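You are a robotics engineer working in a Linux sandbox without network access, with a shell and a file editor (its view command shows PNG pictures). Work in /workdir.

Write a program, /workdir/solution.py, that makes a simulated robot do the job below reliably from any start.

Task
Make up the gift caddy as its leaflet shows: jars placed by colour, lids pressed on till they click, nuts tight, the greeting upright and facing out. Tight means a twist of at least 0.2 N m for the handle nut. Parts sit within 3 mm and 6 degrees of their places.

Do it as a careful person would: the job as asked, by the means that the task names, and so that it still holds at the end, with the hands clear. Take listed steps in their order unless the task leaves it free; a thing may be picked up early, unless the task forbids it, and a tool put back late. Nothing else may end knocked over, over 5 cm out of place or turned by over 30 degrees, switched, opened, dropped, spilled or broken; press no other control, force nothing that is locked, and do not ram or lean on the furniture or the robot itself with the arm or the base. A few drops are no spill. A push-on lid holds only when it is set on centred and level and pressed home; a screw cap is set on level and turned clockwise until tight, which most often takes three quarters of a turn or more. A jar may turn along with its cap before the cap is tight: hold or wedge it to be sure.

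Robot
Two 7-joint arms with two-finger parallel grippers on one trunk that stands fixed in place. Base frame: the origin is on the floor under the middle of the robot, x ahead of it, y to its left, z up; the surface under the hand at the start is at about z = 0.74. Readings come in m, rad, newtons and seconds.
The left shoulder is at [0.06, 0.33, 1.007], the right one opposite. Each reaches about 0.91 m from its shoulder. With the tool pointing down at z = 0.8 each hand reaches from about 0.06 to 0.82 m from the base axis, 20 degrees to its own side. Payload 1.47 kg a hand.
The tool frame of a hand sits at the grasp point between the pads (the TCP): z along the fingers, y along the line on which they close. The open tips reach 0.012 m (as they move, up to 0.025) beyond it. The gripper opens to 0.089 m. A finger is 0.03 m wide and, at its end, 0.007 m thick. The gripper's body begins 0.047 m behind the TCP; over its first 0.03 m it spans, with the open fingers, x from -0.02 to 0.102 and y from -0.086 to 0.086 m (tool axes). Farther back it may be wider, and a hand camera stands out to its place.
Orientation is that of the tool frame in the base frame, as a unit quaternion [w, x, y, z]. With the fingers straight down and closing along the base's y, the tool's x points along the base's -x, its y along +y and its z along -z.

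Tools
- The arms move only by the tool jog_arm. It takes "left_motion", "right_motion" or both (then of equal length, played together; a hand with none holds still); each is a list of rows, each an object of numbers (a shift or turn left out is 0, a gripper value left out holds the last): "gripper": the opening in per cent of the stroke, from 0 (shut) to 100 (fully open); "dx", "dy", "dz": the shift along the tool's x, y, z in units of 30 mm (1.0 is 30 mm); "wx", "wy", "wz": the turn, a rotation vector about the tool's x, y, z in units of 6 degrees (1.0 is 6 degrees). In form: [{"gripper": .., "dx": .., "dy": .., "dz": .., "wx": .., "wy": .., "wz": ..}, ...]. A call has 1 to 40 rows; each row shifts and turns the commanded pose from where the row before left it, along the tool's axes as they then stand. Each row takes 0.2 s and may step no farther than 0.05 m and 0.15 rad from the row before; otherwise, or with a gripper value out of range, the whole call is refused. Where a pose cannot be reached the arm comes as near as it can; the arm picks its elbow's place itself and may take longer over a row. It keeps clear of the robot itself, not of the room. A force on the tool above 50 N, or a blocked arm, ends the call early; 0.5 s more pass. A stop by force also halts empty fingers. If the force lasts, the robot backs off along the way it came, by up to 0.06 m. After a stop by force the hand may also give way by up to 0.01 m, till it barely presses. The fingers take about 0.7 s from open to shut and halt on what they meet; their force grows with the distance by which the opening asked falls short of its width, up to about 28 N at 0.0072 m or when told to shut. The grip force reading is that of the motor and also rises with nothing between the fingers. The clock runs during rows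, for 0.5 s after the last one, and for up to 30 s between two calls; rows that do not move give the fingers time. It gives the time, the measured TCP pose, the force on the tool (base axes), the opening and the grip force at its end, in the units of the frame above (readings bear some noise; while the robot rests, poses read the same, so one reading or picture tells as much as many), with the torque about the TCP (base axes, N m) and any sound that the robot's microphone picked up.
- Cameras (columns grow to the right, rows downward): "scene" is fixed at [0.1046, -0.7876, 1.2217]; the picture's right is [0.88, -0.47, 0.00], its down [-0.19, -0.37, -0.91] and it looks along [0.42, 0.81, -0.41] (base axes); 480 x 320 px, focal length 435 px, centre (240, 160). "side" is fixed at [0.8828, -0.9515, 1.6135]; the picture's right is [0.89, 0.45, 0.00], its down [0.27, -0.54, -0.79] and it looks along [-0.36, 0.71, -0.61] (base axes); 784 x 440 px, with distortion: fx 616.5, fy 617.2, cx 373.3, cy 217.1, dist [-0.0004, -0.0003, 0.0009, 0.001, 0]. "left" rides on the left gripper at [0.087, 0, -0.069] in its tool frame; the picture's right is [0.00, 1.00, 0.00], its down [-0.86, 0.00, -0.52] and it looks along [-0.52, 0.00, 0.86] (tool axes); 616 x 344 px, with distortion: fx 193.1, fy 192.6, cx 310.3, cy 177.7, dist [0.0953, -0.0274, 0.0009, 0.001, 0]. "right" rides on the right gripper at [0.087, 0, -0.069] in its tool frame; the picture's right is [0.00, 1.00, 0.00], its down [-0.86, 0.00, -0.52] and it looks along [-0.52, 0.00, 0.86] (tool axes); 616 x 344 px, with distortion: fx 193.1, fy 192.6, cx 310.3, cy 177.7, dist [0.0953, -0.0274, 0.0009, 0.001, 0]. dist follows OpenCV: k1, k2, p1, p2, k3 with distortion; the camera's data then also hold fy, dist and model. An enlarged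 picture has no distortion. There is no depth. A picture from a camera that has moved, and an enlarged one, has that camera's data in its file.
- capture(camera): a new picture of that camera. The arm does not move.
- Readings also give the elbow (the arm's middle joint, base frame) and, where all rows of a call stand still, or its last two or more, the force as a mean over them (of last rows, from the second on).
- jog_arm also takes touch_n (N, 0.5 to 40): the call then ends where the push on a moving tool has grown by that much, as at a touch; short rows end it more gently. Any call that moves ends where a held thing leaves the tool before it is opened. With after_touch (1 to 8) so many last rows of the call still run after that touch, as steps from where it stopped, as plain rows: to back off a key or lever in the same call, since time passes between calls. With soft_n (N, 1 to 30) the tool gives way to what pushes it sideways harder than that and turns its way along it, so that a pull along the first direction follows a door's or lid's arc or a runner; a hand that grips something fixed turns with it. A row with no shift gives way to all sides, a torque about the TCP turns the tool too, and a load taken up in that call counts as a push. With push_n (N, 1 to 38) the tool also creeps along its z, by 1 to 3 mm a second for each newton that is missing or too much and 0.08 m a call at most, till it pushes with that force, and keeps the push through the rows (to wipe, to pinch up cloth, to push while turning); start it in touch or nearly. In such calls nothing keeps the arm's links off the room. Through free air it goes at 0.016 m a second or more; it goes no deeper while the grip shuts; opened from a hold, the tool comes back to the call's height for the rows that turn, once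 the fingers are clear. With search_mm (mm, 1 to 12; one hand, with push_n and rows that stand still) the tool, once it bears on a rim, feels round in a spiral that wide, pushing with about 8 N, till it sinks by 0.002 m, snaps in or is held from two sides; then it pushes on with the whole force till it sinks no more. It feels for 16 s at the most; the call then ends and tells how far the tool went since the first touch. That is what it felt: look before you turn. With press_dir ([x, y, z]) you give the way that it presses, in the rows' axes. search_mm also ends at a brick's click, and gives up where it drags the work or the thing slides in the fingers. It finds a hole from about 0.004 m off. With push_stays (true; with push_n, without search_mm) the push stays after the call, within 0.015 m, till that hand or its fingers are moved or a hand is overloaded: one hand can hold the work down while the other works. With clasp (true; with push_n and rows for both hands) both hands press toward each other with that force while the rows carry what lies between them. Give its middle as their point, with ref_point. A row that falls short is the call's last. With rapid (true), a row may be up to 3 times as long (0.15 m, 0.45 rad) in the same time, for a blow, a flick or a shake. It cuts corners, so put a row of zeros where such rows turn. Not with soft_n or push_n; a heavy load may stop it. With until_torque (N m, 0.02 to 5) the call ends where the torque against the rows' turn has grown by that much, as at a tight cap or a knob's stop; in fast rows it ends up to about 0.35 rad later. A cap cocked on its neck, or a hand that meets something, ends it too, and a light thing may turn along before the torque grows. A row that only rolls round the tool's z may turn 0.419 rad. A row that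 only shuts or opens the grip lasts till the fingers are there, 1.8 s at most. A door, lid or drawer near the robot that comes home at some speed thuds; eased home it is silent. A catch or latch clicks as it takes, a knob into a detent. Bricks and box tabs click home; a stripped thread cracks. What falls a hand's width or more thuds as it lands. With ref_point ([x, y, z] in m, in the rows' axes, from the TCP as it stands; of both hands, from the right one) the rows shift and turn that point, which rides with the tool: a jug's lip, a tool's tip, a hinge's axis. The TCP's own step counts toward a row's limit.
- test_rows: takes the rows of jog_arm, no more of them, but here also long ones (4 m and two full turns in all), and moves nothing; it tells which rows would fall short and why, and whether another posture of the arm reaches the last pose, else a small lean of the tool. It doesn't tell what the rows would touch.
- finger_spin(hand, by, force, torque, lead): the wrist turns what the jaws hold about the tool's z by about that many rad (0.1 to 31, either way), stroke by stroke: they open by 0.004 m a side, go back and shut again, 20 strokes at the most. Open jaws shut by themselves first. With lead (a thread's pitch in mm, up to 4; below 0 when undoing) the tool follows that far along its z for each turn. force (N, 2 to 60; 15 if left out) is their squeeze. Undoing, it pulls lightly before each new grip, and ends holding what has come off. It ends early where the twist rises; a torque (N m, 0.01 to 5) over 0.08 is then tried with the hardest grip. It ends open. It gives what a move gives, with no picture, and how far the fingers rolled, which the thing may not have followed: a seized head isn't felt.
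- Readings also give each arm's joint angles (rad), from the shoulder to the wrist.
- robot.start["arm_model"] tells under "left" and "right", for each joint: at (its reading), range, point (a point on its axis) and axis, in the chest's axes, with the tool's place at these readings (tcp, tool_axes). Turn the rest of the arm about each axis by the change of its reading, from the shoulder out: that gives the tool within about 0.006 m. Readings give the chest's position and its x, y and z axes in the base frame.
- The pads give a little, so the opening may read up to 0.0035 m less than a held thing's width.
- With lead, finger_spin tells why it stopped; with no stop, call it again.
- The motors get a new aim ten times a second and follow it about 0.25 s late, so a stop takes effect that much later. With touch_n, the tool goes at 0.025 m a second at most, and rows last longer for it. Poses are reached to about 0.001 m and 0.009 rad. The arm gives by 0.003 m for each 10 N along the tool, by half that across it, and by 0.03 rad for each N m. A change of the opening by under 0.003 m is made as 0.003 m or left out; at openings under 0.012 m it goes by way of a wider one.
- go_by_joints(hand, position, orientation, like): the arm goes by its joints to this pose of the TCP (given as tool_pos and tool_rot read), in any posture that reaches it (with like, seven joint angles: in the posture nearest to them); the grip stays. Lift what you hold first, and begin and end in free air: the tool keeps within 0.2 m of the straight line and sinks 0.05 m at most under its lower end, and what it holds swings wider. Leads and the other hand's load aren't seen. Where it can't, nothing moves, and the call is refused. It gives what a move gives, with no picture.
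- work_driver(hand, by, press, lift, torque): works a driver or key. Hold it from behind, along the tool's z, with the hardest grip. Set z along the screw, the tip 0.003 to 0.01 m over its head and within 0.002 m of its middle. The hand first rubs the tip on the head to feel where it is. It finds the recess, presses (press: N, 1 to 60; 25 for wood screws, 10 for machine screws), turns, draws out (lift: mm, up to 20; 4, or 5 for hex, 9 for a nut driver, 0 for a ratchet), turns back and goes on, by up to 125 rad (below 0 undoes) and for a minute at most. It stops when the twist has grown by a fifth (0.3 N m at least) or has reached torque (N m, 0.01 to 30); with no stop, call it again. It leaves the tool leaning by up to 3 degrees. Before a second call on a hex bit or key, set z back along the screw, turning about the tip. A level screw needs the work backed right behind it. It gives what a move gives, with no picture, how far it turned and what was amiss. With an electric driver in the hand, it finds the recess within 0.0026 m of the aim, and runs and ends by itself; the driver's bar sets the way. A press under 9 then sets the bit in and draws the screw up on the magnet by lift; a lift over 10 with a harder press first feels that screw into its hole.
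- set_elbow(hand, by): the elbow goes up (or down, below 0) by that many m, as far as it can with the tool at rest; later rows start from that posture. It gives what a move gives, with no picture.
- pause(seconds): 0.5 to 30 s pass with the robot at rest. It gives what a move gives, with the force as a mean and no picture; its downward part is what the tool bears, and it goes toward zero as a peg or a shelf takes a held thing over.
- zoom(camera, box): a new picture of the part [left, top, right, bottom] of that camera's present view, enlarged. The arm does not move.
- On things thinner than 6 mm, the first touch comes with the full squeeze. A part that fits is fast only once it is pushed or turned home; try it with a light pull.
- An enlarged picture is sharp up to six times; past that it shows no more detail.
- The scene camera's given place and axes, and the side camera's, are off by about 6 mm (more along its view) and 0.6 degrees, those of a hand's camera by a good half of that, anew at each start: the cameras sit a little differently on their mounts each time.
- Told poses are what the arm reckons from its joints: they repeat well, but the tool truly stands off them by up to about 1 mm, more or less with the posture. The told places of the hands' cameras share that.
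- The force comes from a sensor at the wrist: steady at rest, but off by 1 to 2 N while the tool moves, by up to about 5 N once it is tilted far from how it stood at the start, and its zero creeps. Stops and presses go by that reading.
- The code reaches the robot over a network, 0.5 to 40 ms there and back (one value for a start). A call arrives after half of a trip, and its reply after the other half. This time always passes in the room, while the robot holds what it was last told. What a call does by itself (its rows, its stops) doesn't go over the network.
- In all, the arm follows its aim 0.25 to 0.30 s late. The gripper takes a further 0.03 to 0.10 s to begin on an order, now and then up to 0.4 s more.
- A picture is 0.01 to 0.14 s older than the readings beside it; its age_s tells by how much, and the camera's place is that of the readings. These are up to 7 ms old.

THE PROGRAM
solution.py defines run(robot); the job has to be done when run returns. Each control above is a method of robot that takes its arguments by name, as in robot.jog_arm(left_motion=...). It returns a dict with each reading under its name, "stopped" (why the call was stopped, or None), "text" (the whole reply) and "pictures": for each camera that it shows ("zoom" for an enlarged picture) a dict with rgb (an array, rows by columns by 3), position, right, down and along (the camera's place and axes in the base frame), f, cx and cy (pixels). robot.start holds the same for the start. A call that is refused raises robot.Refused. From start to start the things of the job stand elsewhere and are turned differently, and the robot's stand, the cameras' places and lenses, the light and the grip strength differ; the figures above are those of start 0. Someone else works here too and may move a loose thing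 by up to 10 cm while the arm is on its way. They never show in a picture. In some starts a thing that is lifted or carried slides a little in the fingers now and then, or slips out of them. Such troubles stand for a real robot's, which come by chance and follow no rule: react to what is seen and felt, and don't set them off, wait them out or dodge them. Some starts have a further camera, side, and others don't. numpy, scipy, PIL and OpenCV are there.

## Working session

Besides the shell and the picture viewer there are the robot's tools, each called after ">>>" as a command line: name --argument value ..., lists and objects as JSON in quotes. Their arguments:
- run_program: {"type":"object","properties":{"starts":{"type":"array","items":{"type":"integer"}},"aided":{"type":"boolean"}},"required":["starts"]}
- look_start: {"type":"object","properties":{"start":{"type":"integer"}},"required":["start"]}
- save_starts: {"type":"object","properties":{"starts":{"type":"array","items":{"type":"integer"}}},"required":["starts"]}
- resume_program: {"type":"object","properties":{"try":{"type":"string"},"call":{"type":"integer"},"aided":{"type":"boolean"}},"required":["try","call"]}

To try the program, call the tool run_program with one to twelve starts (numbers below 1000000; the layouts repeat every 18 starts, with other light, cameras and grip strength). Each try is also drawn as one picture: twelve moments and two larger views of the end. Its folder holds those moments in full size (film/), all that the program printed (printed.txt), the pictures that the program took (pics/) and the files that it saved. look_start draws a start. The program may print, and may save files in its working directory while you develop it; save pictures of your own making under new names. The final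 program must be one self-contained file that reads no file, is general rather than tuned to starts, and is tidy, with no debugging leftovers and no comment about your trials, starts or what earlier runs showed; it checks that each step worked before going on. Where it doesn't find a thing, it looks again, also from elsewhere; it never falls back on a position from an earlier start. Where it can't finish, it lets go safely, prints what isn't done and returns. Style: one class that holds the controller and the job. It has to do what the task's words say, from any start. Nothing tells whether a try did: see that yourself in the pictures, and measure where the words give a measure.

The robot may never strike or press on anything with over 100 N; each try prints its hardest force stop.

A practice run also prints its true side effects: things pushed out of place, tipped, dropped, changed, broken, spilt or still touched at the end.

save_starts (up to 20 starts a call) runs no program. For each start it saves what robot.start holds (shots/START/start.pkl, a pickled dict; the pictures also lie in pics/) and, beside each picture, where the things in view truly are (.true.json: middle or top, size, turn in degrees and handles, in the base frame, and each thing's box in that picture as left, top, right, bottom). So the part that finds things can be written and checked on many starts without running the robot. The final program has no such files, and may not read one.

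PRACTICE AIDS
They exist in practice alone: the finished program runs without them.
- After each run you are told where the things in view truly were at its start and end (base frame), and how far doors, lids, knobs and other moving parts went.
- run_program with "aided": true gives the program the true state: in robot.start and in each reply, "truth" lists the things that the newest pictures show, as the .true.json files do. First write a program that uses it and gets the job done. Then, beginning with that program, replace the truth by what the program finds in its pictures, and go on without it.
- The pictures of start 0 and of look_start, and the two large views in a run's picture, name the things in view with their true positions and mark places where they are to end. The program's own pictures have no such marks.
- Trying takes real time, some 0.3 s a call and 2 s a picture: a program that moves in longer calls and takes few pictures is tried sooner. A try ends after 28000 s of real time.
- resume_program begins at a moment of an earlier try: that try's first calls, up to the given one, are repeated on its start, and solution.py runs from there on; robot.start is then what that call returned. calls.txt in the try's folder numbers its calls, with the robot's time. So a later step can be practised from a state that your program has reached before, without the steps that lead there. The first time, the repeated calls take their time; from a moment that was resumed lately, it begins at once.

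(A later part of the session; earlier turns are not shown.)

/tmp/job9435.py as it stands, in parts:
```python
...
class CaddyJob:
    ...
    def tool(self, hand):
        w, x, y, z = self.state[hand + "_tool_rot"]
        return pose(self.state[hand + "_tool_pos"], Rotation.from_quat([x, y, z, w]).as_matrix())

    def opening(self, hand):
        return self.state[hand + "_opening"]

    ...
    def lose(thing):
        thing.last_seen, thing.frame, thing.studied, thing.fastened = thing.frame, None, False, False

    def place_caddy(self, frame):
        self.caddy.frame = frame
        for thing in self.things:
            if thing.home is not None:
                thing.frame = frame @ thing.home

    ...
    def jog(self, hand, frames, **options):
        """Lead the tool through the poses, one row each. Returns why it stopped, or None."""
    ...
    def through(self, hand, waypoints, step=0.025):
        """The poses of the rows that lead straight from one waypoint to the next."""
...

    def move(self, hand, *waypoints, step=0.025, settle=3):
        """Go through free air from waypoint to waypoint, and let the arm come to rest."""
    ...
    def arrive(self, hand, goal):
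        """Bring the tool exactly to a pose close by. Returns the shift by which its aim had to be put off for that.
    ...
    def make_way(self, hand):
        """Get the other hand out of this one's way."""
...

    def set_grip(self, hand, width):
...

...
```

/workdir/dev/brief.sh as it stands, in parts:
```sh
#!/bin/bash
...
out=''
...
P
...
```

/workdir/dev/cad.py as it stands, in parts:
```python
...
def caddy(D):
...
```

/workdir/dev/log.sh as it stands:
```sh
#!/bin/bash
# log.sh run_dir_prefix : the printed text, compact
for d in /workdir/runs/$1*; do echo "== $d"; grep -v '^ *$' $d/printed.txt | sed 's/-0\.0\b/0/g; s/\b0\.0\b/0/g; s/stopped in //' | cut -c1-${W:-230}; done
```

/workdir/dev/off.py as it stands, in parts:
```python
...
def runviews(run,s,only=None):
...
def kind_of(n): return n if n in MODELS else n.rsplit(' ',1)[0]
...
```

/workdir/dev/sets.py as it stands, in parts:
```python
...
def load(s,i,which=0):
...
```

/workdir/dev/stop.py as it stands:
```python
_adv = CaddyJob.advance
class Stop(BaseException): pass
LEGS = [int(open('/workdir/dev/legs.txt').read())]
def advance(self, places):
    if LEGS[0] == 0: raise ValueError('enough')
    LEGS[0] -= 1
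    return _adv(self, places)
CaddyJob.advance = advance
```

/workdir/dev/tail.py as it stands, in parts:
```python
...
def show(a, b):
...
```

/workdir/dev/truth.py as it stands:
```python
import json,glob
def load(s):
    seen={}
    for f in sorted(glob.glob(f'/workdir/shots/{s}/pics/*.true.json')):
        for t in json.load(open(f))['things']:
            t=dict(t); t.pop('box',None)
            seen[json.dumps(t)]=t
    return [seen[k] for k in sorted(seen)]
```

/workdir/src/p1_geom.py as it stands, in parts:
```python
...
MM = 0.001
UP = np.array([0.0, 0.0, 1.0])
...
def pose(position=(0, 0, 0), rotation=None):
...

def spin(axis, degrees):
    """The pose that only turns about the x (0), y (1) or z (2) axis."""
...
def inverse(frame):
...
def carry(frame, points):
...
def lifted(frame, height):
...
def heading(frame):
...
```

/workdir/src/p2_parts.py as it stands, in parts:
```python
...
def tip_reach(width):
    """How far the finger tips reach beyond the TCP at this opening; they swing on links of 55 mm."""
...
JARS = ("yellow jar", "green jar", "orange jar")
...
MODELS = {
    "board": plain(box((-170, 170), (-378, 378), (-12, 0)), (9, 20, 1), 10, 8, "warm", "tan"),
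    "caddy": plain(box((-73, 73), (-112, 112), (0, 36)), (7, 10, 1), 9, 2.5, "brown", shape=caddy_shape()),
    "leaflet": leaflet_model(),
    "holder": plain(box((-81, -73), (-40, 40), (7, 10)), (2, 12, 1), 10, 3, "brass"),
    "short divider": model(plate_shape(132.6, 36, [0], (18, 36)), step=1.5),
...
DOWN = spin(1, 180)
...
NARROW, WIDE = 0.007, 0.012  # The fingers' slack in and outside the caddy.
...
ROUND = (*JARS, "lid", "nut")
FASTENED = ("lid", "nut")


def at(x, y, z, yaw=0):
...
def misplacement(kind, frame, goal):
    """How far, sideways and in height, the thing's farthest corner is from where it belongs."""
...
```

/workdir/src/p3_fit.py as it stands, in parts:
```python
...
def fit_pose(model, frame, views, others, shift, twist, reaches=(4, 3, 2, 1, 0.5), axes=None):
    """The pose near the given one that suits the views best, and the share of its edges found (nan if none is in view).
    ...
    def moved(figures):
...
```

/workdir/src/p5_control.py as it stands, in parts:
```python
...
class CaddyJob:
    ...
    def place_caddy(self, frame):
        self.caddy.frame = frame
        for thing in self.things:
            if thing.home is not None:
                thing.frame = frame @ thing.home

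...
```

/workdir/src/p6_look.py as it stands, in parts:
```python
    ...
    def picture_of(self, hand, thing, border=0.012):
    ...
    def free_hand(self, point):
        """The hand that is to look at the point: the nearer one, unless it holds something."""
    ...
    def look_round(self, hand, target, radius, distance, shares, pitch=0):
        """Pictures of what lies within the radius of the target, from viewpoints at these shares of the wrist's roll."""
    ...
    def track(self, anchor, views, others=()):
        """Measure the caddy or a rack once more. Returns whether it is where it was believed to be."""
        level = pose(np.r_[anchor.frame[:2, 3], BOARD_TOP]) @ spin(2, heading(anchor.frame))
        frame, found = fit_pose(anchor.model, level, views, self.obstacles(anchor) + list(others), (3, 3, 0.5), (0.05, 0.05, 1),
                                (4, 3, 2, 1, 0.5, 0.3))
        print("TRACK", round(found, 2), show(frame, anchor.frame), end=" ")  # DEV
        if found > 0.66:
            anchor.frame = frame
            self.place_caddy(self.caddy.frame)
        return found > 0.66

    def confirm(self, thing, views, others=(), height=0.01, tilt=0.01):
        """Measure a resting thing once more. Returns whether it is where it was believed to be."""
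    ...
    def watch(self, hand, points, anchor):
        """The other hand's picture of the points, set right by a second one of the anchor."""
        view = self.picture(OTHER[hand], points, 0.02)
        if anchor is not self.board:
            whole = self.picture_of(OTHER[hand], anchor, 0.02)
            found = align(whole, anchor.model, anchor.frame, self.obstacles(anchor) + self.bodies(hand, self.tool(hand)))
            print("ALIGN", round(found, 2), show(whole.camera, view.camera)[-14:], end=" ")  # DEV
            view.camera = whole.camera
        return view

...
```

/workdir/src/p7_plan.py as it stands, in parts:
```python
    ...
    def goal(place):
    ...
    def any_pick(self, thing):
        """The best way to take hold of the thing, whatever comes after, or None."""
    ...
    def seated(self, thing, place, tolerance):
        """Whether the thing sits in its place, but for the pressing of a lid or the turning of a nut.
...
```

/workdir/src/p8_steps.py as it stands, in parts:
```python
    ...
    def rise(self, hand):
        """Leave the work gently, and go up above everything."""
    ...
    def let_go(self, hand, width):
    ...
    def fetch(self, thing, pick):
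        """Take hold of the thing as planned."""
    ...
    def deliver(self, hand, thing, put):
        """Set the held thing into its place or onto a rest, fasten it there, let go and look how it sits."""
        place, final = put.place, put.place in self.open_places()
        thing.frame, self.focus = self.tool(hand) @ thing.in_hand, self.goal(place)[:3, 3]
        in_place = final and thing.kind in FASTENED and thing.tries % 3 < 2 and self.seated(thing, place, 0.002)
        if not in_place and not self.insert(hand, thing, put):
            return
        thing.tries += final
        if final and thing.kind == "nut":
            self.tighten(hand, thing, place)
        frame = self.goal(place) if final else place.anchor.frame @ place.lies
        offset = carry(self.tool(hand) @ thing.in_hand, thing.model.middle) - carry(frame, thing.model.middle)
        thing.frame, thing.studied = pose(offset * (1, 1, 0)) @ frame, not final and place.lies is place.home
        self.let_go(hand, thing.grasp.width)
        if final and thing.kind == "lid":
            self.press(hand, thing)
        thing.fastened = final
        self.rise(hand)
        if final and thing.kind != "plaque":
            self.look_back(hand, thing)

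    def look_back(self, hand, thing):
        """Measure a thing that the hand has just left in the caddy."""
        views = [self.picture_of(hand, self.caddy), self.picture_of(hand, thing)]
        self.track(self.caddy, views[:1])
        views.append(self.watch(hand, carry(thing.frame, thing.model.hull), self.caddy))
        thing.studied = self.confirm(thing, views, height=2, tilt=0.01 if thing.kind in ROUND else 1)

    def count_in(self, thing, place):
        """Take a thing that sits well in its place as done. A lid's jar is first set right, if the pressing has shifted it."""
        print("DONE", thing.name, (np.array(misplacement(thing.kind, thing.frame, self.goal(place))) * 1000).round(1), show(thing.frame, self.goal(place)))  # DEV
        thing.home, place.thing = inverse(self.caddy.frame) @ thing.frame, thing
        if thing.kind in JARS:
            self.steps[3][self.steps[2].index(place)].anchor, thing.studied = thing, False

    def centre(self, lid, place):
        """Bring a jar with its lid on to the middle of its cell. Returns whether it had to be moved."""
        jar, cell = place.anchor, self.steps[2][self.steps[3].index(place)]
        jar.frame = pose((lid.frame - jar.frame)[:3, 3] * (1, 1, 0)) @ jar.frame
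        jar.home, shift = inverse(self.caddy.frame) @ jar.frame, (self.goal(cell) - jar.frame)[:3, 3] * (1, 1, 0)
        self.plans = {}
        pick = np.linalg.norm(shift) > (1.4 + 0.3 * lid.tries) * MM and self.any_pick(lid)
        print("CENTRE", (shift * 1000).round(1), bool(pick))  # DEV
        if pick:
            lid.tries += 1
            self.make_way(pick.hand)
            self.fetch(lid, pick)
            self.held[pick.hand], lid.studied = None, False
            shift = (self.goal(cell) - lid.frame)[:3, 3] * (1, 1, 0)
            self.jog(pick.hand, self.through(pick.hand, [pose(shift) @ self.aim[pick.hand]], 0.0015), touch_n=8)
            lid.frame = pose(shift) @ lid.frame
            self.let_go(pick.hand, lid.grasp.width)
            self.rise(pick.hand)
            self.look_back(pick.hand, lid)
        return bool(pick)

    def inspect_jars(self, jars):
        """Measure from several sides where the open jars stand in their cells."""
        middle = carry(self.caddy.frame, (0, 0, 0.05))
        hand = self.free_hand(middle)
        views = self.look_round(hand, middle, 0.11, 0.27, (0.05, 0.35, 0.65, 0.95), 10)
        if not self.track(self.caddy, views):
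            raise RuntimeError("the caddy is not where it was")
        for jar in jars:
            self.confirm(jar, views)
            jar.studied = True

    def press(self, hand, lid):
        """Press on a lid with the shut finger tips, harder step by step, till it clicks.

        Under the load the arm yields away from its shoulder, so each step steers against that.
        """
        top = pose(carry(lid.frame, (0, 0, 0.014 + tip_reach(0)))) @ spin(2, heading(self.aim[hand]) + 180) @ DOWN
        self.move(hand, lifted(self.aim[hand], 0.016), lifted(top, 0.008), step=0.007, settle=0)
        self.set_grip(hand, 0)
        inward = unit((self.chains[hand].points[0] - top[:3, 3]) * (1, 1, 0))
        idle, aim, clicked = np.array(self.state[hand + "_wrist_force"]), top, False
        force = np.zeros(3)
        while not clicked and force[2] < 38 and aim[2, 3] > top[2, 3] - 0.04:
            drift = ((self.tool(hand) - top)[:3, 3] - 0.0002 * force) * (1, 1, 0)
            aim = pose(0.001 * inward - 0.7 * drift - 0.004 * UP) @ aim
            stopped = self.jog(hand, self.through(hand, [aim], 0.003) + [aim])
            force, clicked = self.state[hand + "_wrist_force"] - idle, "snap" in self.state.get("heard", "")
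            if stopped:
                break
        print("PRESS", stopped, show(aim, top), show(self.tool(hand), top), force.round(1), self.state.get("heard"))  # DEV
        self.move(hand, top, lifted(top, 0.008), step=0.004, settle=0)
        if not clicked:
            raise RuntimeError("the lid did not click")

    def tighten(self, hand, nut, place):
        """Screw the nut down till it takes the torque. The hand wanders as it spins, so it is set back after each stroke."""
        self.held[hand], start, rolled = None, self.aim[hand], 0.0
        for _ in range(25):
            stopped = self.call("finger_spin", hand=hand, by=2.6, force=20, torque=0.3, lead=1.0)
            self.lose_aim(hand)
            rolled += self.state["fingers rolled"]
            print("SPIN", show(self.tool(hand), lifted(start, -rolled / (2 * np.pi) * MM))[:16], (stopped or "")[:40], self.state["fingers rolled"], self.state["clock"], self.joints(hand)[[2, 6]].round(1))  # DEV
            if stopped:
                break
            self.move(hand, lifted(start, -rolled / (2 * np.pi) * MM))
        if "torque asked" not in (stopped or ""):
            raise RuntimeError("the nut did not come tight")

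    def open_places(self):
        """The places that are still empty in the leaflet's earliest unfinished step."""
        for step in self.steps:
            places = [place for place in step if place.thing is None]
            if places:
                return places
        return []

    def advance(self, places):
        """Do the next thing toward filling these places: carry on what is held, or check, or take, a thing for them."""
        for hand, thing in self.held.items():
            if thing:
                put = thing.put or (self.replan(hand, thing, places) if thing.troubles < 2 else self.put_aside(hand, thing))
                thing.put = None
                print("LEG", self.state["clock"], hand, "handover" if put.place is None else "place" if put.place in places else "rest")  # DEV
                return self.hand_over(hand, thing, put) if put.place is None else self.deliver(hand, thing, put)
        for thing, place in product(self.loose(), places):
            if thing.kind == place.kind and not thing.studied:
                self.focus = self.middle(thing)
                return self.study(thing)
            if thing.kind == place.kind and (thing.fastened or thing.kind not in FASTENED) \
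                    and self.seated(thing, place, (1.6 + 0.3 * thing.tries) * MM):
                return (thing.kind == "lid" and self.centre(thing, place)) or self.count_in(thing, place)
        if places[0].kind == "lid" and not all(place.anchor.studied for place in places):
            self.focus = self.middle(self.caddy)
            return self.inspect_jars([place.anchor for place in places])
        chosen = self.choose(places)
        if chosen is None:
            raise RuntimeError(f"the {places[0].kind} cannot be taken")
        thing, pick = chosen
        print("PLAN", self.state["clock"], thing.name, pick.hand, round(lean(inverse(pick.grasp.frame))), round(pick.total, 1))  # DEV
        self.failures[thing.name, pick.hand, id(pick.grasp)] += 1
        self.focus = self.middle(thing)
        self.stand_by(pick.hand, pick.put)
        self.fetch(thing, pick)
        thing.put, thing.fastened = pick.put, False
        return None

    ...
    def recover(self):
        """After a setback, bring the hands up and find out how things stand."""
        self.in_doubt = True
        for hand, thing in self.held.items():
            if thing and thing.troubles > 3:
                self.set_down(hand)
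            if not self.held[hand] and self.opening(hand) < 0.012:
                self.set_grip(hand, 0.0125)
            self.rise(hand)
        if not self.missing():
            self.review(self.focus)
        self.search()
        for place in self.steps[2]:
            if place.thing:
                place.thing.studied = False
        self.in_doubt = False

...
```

```bash
cd /workdir && python3 - <<'E'
s=open('src/p8_steps.py').read()
a=s.index('    def tighten'); b=s.index('    def open_places')
s=s[:a]+'''    def tighten(self, hand, nut):
        """Screw down the nut that the hand has just let go of, stroke by stroke, till it takes the torque.

        The fingers bear down on it as they turn, which keeps the light caddy from turning along.
        """
        height = (self.tool(hand) @ nut.in_hand - nut.frame)[2, 3]
        x, y, _ = self.chains[hand].points[0] - nut.frame[:3, 3]
        seat = pose(nut.frame[:3, 3] + UP * (0.005 + tip_reach(nut.grasp.width))) @ spin(2, np.degrees(np.arctan2(y, x))) @ DOWN
        stops = 0
        for _ in range(22):
            level = lifted(seat, max(height, 0))
            self.move(hand, level, level @ spin(2, -80), settle=2)
            idle = self.state[hand + "_moment"][2]
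            self.set_grip(hand, 0)
            if self.opening(hand) < nut.grasp.width - 0.004:
                break
            stroke = self.through(hand, [lifted(level, -0.0025) @ spin(2, roll) for roll in (-80, 80)])
            stopped = self.jog(hand, stroke, until_torque=0.2)
            twist = self.state[hand + "_moment"][2] - idle
            print("SPIN", round(height * 1000, 1), (stopped or "")[:60], round(twist, 2), self.state[hand + "_wrist_force"], self.state.get("heard", ""))  # DEV
            self.set_grip(hand, nut.grasp.width + NARROW)
            stops += bool(stopped)
            if height < 0.003 and (twist > 0.25 or (stopped and stops > 1)):
                return
            if stops > 2:
                break
            height -= 160 / 360 * LEAD
        raise RuntimeError("the nut did not come tight")

'''+s[b:]
s=s.replace('''        in_place = final and thing.kind in FASTENED and thing.tries % 3 < 2 and self.seated(thing, place, 0.002)
''','''        in_place = final and self.seated(thing, place, 0.002) and (thing.kind == "nut" or thing.kind == "lid" and thing.tries % 3 < 2)
''')
s=s.replace('''        if final and thing.kind == "nut":
            self.tighten(hand, thing, place)
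        frame =''','''        frame =''')
s=s.replace('''        if final and thing.kind == "lid":
            self.press(hand, thing)
''','''        if final and thing.kind in FASTENED:
            (self.press if thing.kind == "lid" else self.tighten)(hand, thing)
''')
s=s.replace('''        self.track(self.caddy, views[:1])
        views.append''','''        self.track_caddy(views[:1])
        views.append''')
a=s.index('    def count_in'); b=s.index('    def press')
s=s[:a]+'''    def count_in(self, thing, place):
        """Take a thing that sits well in its place as done. Jars and lids are measured once more when all are in."""
        print("DONE", thing.name, (np.array(misplacement(thing.kind, thing.frame, self.goal(place))) * 1000).round(1), show(thing.frame, self.goal(place)))  # DEV
        thing.home, thing.studied, place.thing = inverse(self.caddy.frame) @ thing.frame, False, thing
        if thing.kind in JARS:
            self.steps[3][self.steps[2].index(place)].anchor = thing

    def inspect(self, places):
        """Measure from several sides the jars or lids in these places. A lid also tells where its jar stands."""
        middle = carry(self.caddy.frame, (0, 0, 0.05))
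        views = self.look_round(self.free_hand(middle), middle, 0.11, 0.27, (0.05, 0.35, 0.65, 0.95), 10)
        self.track_caddy(views)
        for place in places:
            thing = place.thing
            thing.studied = self.confirm(thing, views)
            if not thing.studied:
                place.thing = thing.home = None
                self.lose(thing)
            elif thing.kind == "lid":
                place.anchor.home = thing.home @ inverse(place.home)
        self.place_caddy(self.caddy.frame)

    def centre(self, lid, cell):
        """Bring a jar with its lid on to the middle of its cell. Returns whether it had to be moved."""
        def shift():
            return pose((self.goal(cell) - lid.frame)[:3, 3] * (1, 1, 0))

        self.plans = {}
        pick = np.linalg.norm(shift()[:3, 3]) > (1.1 + 0.3 * lid.tries) * MM and self.any_pick(lid)
        print("CENTRE", (shift()[:3, 3] * 1000).round(1), bool(pick))  # DEV
        if pick:
            lid.tries, lid.studied, way = lid.tries + 1, False, shift()
            self.make_way(pick.hand)
            self.fetch(lid, pick)
            self.held[pick.hand] = None
            self.arrive(pick.hand, way @ self.tool(pick.hand))
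            lid.frame = shift() @ lid.frame
            lid.home = inverse(self.caddy.frame) @ lid.frame
            self.let_go(pick.hand, lid.grasp.width)
            self.rise(pick.hand)
        return bool(pick)

'''+s[b:]
s=s.replace('''                return (thing.kind == "lid" and self.centre(thing, place)) or self.count_in(thing, place)
        if places[0].kind == "lid" and not all(place.anchor.studied for place in places):
            self.focus = self.middle(self.caddy)
            return self.inspect_jars([place.anchor for place in places])
''','''                return self.count_in(thing, place)
        cells, tops = self.steps[2:4]
        below = {"lid": [cell for cell, top in zip(cells, tops) if top.thing is None], "bar": tops}.get(places[0].kind, [])
        self.focus = self.middle(self.caddy)
        if not all(place.thing.studied for place in below):
            return self.inspect(below)
        if below is tops and sum(self.centre(top.thing, cell) for cell, top in zip(cells, tops)):
            return None
''')
s=s.replace('''        for place in self.steps[2]:
            if place.thing:
                place.thing.studied = False
''','''        for thing in self.things:
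            thing.studied = thing.studied and thing.home is None
''')
open('src/p8_steps.py','w').write(s)

s=open('src/p6_look.py').read()
s=s.replace('''        if found > 0.66:
            anchor.frame = frame
            self.place_caddy(self.caddy.frame)
        return found > 0.66
''','''        there = found > (0.55 if np.linalg.norm((frame - anchor.frame)[:2, 3]) < 1.5 * MM else 0.68)
        if there:
            anchor.frame = frame
            self.place_caddy(self.caddy.frame)
        return there

    def track_caddy(self, views, others=()):
        if not self.track(self.caddy, views, others):
            raise RuntimeError("the caddy is not where it was")
''')
s=s.replace('''        if anchor is not self.board:
            views.append(self.picture_of(hand, anchor, 0.03))
            if not self.track(anchor, views, load) and anchor is self.caddy:
                raise RuntimeError("the caddy is not where it was")
''','''        if anchor is self.caddy:
            self.track_caddy([*views, self.picture_of(hand, anchor, 0.03)], load)
        elif anchor is not self.board:
            self.track(anchor, [*views, self.picture_of(hand, anchor, 0.03)], load)
''')
open('src/p6_look.py','w').write(s)

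s=open('src/p7_plan.py').read()
s=s.replace('''        return aside < tolerance + (0 if thing.kind in JARS else 2 * MM) \\''','''        return aside < tolerance + (0 if thing.kind in JARS else 6 * MM if thing.kind == "nut" else 2 * MM) \\''')
open('src/p7_plan.py','w').write(s)
s=open('src/p2_parts.py').read()
s=s.replace('''FASTENED = ("lid", "nut")
''','''FASTENED = ("lid", "nut")
LEAD = 1.0 * MM  # The pitch of the studs' thread.
''')
open('src/p2_parts.py','w').write(s)
E
echo 7 > dev/legs.txt; dev/build.sh tail.py stop.py
```

```text
(no output)
```

>>> resume_program --try "024_start8" --call 653

```text
start 8: the program ran to its end; ended at 1678 s after 219 calls; force stops 0; side effects: none; picture: runs/029_start8/film.png
truly, at the start (base frame, m): gift caddy middle [0.57, 0.02, 0.825], turned -90.0 degrees; long divider middle [0.67, -0.24, 0.77], turned -90.0 degrees; short divider middle [0.605, -0.22, 0.77], turned -90.0 degrees; short divider middle [0.54, -0.22, 0.77], turned -90.0 degrees; plain roll jar middle [0.588, 0.269, 0.782], turned -90.0 degrees; plain roll jar middle [0.675, 0.397, 0.782], turned 113.0 degrees; seaweed roll jar middle [0.673, 0.183, 0.782], turned -90.0 degrees; seaweed roll jar middle [0.588, 0.355, 0.782], turned -90.0 degrees; chilli roll jar middle [0.588, 0.183, 0.782], turned -90.0 degrees; chilli roll jar middle [0.673, 0.269, 0.782], turned -90.0 degrees; carrying bar middle [0.425, 0.02, 0.758], turned -90.0 degrees; greeting plaque middle [0.465, -0.18, 0.774], turned -90.0 degrees; handle nut middle [0.418, -0.261, 0.759], turned 95.0 degrees; handle nut middle [0.388, -0.371, 0.75], turned -16.0 degrees; jar lid middle [0.405, 0.252, 0.759], turned 5.0 degrees; jar lid middle [0.522, 0.406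, 0.757], turned 93.0 degrees
truly, at the end (base frame, m): gift caddy middle [0.572, 0.02, 0.825], turned -90.0 degrees; long divider middle [0.576, 0.02, 0.778], turned -90.0 degrees; short divider middle [0.577, 0.053, 0.778], turned 180.0 degrees; short divider middle [0.577, -0.015, 0.778], turned 180.0 degrees; plain roll jar middle [0.542, 0.085, 0.79], turned -38.0 degrees; plain roll jar middle [0.611, 0.087, 0.79], turned 48.0 degrees; seaweed roll jar middle [0.541, 0.017, 0.79], turned -112.0 degrees; seaweed roll jar middle [0.61, 0.019, 0.79], turned -64.0 degrees; chilli roll jar middle [0.542, -0.048, 0.79], turned -51.0 degrees; chilli roll jar middle [0.611, -0.049, 0.79], turned -67.0 degrees; carrying bar middle [0.577, 0.019, 0.883], turned -90.0 degrees; greeting plaque middle [0.465, -0.18, 0.774], turned -90.0 degrees; handle nut middle [0.577, 0.127, 0.896], turned 169.0 degrees; handle nut middle [0.576, -0.088, 0.896], turned -119.0 degrees; jar lid middle [0.61, 0.019, 0.817], turned 64.0 degrees; jar lid middle [0.542, -0.048, 0.817], turned -47.0 degrees
```

```bash
cd /workdir; W=200 dev/log.sh 029 | grep -v "LOC" | awk '!/^SPIN/ || (++n%4==1) || /torque|twist|row/' | head -50
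```

```text
== /workdir/runs/029_start8
CK 653 LEG 1104.6 right place
[1] [2] TRACK 0.81 [-0.1 -0.3 0 0 0 -0.1] [3] [4] ALIGN 0.84 0.3 -0.2 -0.1] HELD 0.71 [-0.1 -0.1 -0.1 0 1.4 0] ARRIVE [-0.3 -0.1 0.3 0 -0.3 -0.1] LOWER row 9 ( [-0.4 -0.2 6.1 0 -0.3 -0.1] [1.0, 0.1, -
SPIN 6.1  -0.01 [1.1, 0.6, 1.5] 
SPIN 4.3  0.02 [0.9, 0.2, 1.1] 
SPIN 2.5  0.03 [0.7, 0.1, 1.6] 
SPIN 0.7  0.03 [0.3, 2.0, 1.1] 
SPIN 0.3 row 15 (right hand): the torque grew by the amoun -0.13 [0.9, 0.1, -0.3] 
SPIN -0.2 row 3 (right hand): the torque grew by the amount -0.07 [0.6, -0.7, -0.4] 
[5] [6] TRACK 0.91 [0.4 0.8 0.1 0 0 -0.3] [7] [8] ALIGN 0.78 0.3 -0.2 -0.1] CONFIRM nut 16 0.69 [1.8 0 -0.9 0 0 0]
CK 727 DONE nut 16 [1.1 1. ] [0.6 -1.0 -1.0 0 0 0.3]
CK 727 PLAN 1318.0 nut 17 right 180 2.2
[9] CONFIRM nut 17 0.85 [-2.2 0.9 0 0 0 -0.1]
[10] CONFIRM nut 17 0.62 [0.8 1.5 0 0 0 -0.2]
GRIP right nut 17 26.6 [0 -0.1 -0.2 -0.1 -0.1 -0.1]
CK 738 LEG 1343.3 right place
[11] [12] TRACK 0.78 [0 1.3 -0.2 0 0 0.2] [13] [14] ALIGN 0.83 0.3 -0.1 0] HELD 0.7 [0.1 0.2 0.3 0 1.4 0] ARRIVE [-0.4 0.1 0.2 -0.2 -0.2 0] LOWER row 9 ( [-0.1 0.1 6.3 -0.1 0 0] [0.8, 0.1, -0.6]
SPIN 5.8  0.01 [-2.1, -2.5, 3.6] 
SPIN 4.1  0.03 [-1.7, -2.2, 3.0] 
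SPIN 2.3  0.02 [-1.3, -2.5, 3.2] 
Setback: the right hand fell short
[15] [16] [17] [18] [19] [20] TRACK 0.89 [0.1 -0.9 -0.7 0 0 0] CONFIRM nut 17 0.81 [0 -0.7 0 0 0 0]
STUDY nut 17 [0.1 -0.6 18.4 1.1 176.4 0.7]
CK 830 PLAN 1596.7 nut 17 right 50 9.6
[25] CONFIRM nut 17 0.38 [-0.8 -1.3 0 0 0 0]
Setback: the nut is not where it was
[26] [27] [28] [29] [30] [31] TRACK 0.89 [0 -0.2 0 0 0 0.1] CONFIRM nut 17 0.59 [-0.4 0.5 0 0 0 0]
CK 852 PLAN 1639.5 nut 17 right 35 9.7
[32] CONFIRM nut 17 0.46 [0.1 -1.9 0 0 0 0]
Setback: the nut is not where it was
[33] [34] [35] [36] [37] [38] TRACK 0.88 [0 0.1 -0.1 0 0 0] CONFIRM nut 17 0.59 [-0.1 0.1 0 0 0 0]
CK 872 Traceback (most recent call last):
  File "solution.py", line 2460, in run
    j.work()
    ~~~~~~^^
  File "solution.py", line 2403, in work
    self.advance(self.open_places())
    ~~~~~~~~~~~~^^^^^^^^^^^^^^^^^^^^
  File "solution.py", line 2471, in advance
    if LEGS[0] == 0: raise ValueError('enough')
                     ^^^^^^^^^^^^^^^^^^^^^^^^^^
ValueError: enough
END 1678.1 609 {'jog_arm': (168, 570), 'go_by_joints': (13, 9), 'zoom': (38, 15)}
........................................
```

```bash
cd /workdir/dev && cat > t.py <<'E'
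from off import *
L=pickle.load(open(f'/workdir/runs/029_start8/log.pkl','rb'))
for n,name,k,o in L:
    if (660<n<670 or 715<n<725 or 745<n<753 or 784<n<800) and 'right_tool_pos' in o: print(n,name[:3],*k,(np.array(o['right_tool_pos'])*1e3).round(1),o['right_wrist_force'],o['right_moment'][2],np.round(o['right_joint angles'],2)[[2,6]],o['right_opening'],(o['stopped'] or '')[:30])
E
python3 t.py
```

```text
661 jog touch_n [576.3 127.9 924.3] [1.0, 0.1, -0.5] 0.04 [ 0.02 -0.82] 0.0274 stopped in row 9 (right hand):
662 jog [576.2 127.8 924.3] [0.6, -0.4, -0.9] 0.02 [ 0.02 -0.82] 0.0344 
663 jog [576.9 127.2 924.2] [0.6, -0.3, -1.1] 0.03 [ 0.14 -1.36] 0.0344 
664 jog [576.8 127.2 924.3] [0.3, -0.7, -0.7] 0.03 [ 0.14 -1.36] 0.0274 
665 jog until_torque [576.1 127.5 923.3] [1.1, 0.6, 1.5] 0.02 [-0.26  1.33] 0.0274 
666 jog [576.1 127.5 922.2] [0.6, -0.5, -1.3] 0.02 [-0.26  1.33] 0.0344 
667 jog [576.6 126.7 924.3] [0.4, -0.6, -1.1] 0.03 [ 0.14 -1.36] 0.0344 
668 jog [576.7 126.8 924.5] [1.1, 0.0, -0.9] 0.01 [ 0.14 -1.36] 0.0266 
669 jog until_torque [576.  127.5 923.3] [-2.7, -0.5, 1.6] 0.05 [-0.26  1.32] 0.0266 
716 jog [576.9 127.1 923.7] [0.9, -0.4, -0.4] 0.02 [ 0.19 -1.34] 0.0266 
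717 jog until_torque [576.  127.6 923. ] [0.9, 0.1, -0.3] -0.1 [-0.02  0.04] 0.0266 stopped in row 15 (right hand)
718 jog [576.  127.6 923. ] [0.7, -0.3, -0.7] 0.03 [-0.02  0.04] 0.0348 
719 jog [577.  127.1 918.3] [0.5, -0.3, -0.8] 0.03 [ 0.22 -1.33] 0.0348 
720 jog [577.  127.2 918.4] [0.0, -0.8, -0.2] 0.05 [ 0.22 -1.33] 0.0274 
721 jog until_torque [577.2 126.8 918.2] [0.6, -0.7, -0.4] -0.04 [ 0.21 -1.29] 0.0274 stopped in row 3 (right hand):
722 jog [577.1 126.8 918.2] [0.6, -0.5, -0.7] 0.02 [ 0.21 -1.29] 0.034 
723 jog [577.1 127.1 941.9] [0.6, -0.4, -0.9] 0.02 [ 0.21 -1.29] 0.034 
747 jog [575.2 -85.9 936.3] [0.7, -0.2, -1.4] 0.02 [ 0.12 -1.07] 0.0266 
748 jog touch_n [575.5 -85.9 927.9] [0.8, 0.1, -0.6] 0.03 [ 0.12 -1.07] 0.0263 stopped in row 9 (right hand):
749 jog [575.5 -85.9 927.9] [0.5, -0.2, -0.8] 0.03 [ 0.12 -1.07] 0.0348 
750 jog [575.7 -86.1 925. ] [0.7, 0.0, -1.0] 0.03 [ 0.19 -1.34] 0.0348 
751 jog [575.7 -86.1 925. ] [0.6, -0.2, -0.8] 0.03 [ 0.19 -1.34] 0.0278 
752 jog until_torque [576.1 -87.6 924.1] [-1.7, -2.1, 3.4] 0.06 [-0.18  1.35] 0.0278 
785 jog [575.7 -86.4 921.7] [0.6, -0.6, -1.3] 0.03 [-0.03  1.39] 0.0344 
786 jog [575.8 -86.3 924. ] [0.8, -0.4, -1.0] 0.03 [ 0.37 -1.29] 0.0344 
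787 jog [575.8 -86.3 924.1] [1.1, -0.4, -1.0] 0.03 [ 0.37 -1.29] 0.0278 
788 jog until_torque [575.9 -87.3 923.2] [-1.3, -2.5, 3.2] 0.05 [-0.02  1.39] 0.0278 
789 jog [575.9 -87.3 923.2] [0.7, -0.5, -1.1] 0.03 [-0.02  1.39] 0.0344 
790 jog [575.8 -86.5 923.8] [0.7, -0.4, -1.2] 0.03 [ 0.37 -1.29] 0.0344 
791 jog [575.9 -86.5 923.9] [1.0, -0.3, -1.0] 0.05 [ 0.37 -1.3 ] 0.0266 
792 jog until_torque [576.  -87.1 923.1] [0.3, -0.4, 1.2] 0.06 [-0.02  1.39] 0.0266 
793 jog [576.3 -86.5 921.9] [0.8, -0.4, -1.0] 0.03 [-0.02  1.39] 0.0348 
794 jog [575.4 -86.8 924.1] [0.7, -0.6, -1.3] 0.03 [ 0.37 -1.29] 0.0348 
795 jog [575.5 -86.7 924.2] [1.0, -0.6, -0.9] 0.02 [ 0.37 -1.29] 0.0274 
796 jog until_torque [576.  -87.3 923.4] [-1.5, -2.0, 3.1] 0.06 [-0.02  1.39] 0.0274 
797 jog [576.  -87.3 923.4] [0.7, -0.6, -1.3] 0.03 [-0.02  1.39] 0.0344 
798 jog [575.5 -86.8 923.5] [0.8, -0.6, -1.2] 0.03 [ 0.38 -1.29] 0.0344 
799 jog [575.6 -86.8 923.6] [0.4, -0.7, -1.0] 0.03 [ 0.38 -1.29] 0.0278 
```

```bash
cd /workdir/dev && cat > lids.py <<'E'
from off import *
import off; off.print=lambda *a,**k:None
run,s=sys.argv[1],int(sys.argv[2])
for grp in sys.argv[3:]:
    idx=[int(x) for x in grp.split(',')]; V=runviews(run,s,set(idx)); V=[V[i] for i in idx]; v=V[0]
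    w=v.world; items={n:(MODELS[kind_of(n)],f) for n,f in w.items() if f is not None and n not in('board','leaflet') and not(v.held and v.held[0]==n)}
    if v.held: items['h']=(MODELS[kind_of(v.held[0])],v.tool@v.held[1])
    c,fd=fit_pose(MODELS['caddy'],w['caddy'],V,[x for n,x in items.items() if n!='caddy'],(3,3,.5),(.05,.05,1),(4,3,2,1,.5,.3))
    out=[]
    for n,(m,f) in items.items():
        p=carry(inverse(w['caddy']),f[:3,3])
        if n.startswith('lid') and abs(p[2]-.058)<.006 and abs(p[1])<.1:
            g,fl=fit_pose(m,f,V,[x for k,x in items.items() if k!=n],(3,3,.01),(.01,.01,.01),(4,3,2,1,.5,.3)); q=carry(inverse(c),g[:3,3])*1e3
            out.append((round(p[1]/.068),np.sign(p[0]),f'{q[0]-np.sign(p[0])*34.3:4.1f},{q[1]-round(p[1]/.068)*68:4.1f}' if fl>.6 else '    -    '))
    print(grp,round(fd,2),(c[:2,3]*1e3).round(1),round(heading(c),1),' | '.join(o[2] for o in sorted(out)))
E
python3 lids.py 029 8 2,4 5,8 12,14 15,16,17,18,19,20 33,34,35,36,37,38
```

```text
2,4 0.87 [576.8  18.5] 0.1     -     |  1.2,-1.6 |     -     |  1.0,-2.9 |  0.6,-1.1 | -0.3,-0.7
5,8 0.87 [577.   19.6] -0.2 -1.3, 2.8 |  0.2,-1.6 | -0.9,-2.5 | -0.1,-2.3 |  1.2,-1.1 | -1.0,-0.7
12,14 0.84 [576.5  20.2] -0.1 -0.1, 0.9 | -0.2,-0.3 | -0.6,-1.9 |  1.0,-3.2 |  3.1,-4.5 |  0.7,-2.0
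15,16,17,18,19,20 0.89 [576.7  20.4] -0.4  0.6,-0.2 |  1.7,-0.3 | -0.6,-3.5 | -0.1,-0.0 | -0.4,-2.9 |  0.4,-2.8
33,34,35,36,37,38 0.88 [576.6  20.2] -0.3  0.4, 0.0 |  1.1,-0.2 | -0.6,-3.2 | -0.3,-0.1 | -0.2,-1.6 |  0.3,-1.9
```

```bash
cd /workdir && wc -l src/*.py && cat dev/build.sh && ls dev runs | head -100
```

```text
   203 src/p1_geom.py
   379 src/p2_parts.py
   209 src/p3_fit.py
   453 src/p4_find.py
   328 src/p5_control.py
   265 src/p6_look.py
   220 src/p7_plan.py
   352 src/p8_steps.py
     4 src/p9_run.py
  2413 total
#!/bin/bash
# build.sh [devfile...] : solution.py = src/p*.py (+ dev tails); without tails the "# DEV" lines are stripped
cd /workdir
if [ $# = 0 ]; then cat src/p*.py | grep -v '# DEV' > solution.py; else cat src/p*.py > solution.py; fi
for f in "$@"; do cat dev/$f >> solution.py; done; python3 -m py_compile solution.py && rm -rf __pycache__
dev:
a.png
b.png
base.py
brief.sh
build.sh
c.png
cad.py
cad2.py
calib.py
cams006.pkl
ck.pkl
colours.py
dims.py
drop.py
exp.py
fake.py
jar.py
kin.py
leaf.pkl
legs.txt
lids.py
loc.py
log.sh
m_left.png
m_scene.png
m_side.png
mkw.py
mont.py
mounts.pkl
off.py
parts.py
pic.py
plan.py
see.py
sets.py
stats.py
stop.py
t.py
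t2.py
t_meet.py
t_survey.py
tail.py
truth.py
v.py
wire.py
wire2.py
world.pkl

runs:
002_start0
003_start0
004_start0
005_start0
006_start0
007_start0
008_start0
009_start17
010_start0
010_start1
010_start2
010_start3
010_start4
010_start5
010_start6
010_start7
010_start8
010_start9
011_start10
011_start11
011_start12
011_start13
011_start14
011_start15
011_start16
012_start4
013_start4
014_start14
014_start3
014_start5
015_start0
015_start14
015_start3
015_start5
016_start3
017_start3
018_start3
019_start18
019_start19
019_start20
019_start21
019_start22
019_start23
019_start24
019_start25
019_start26
019_start27
019_start28
019_start29
```

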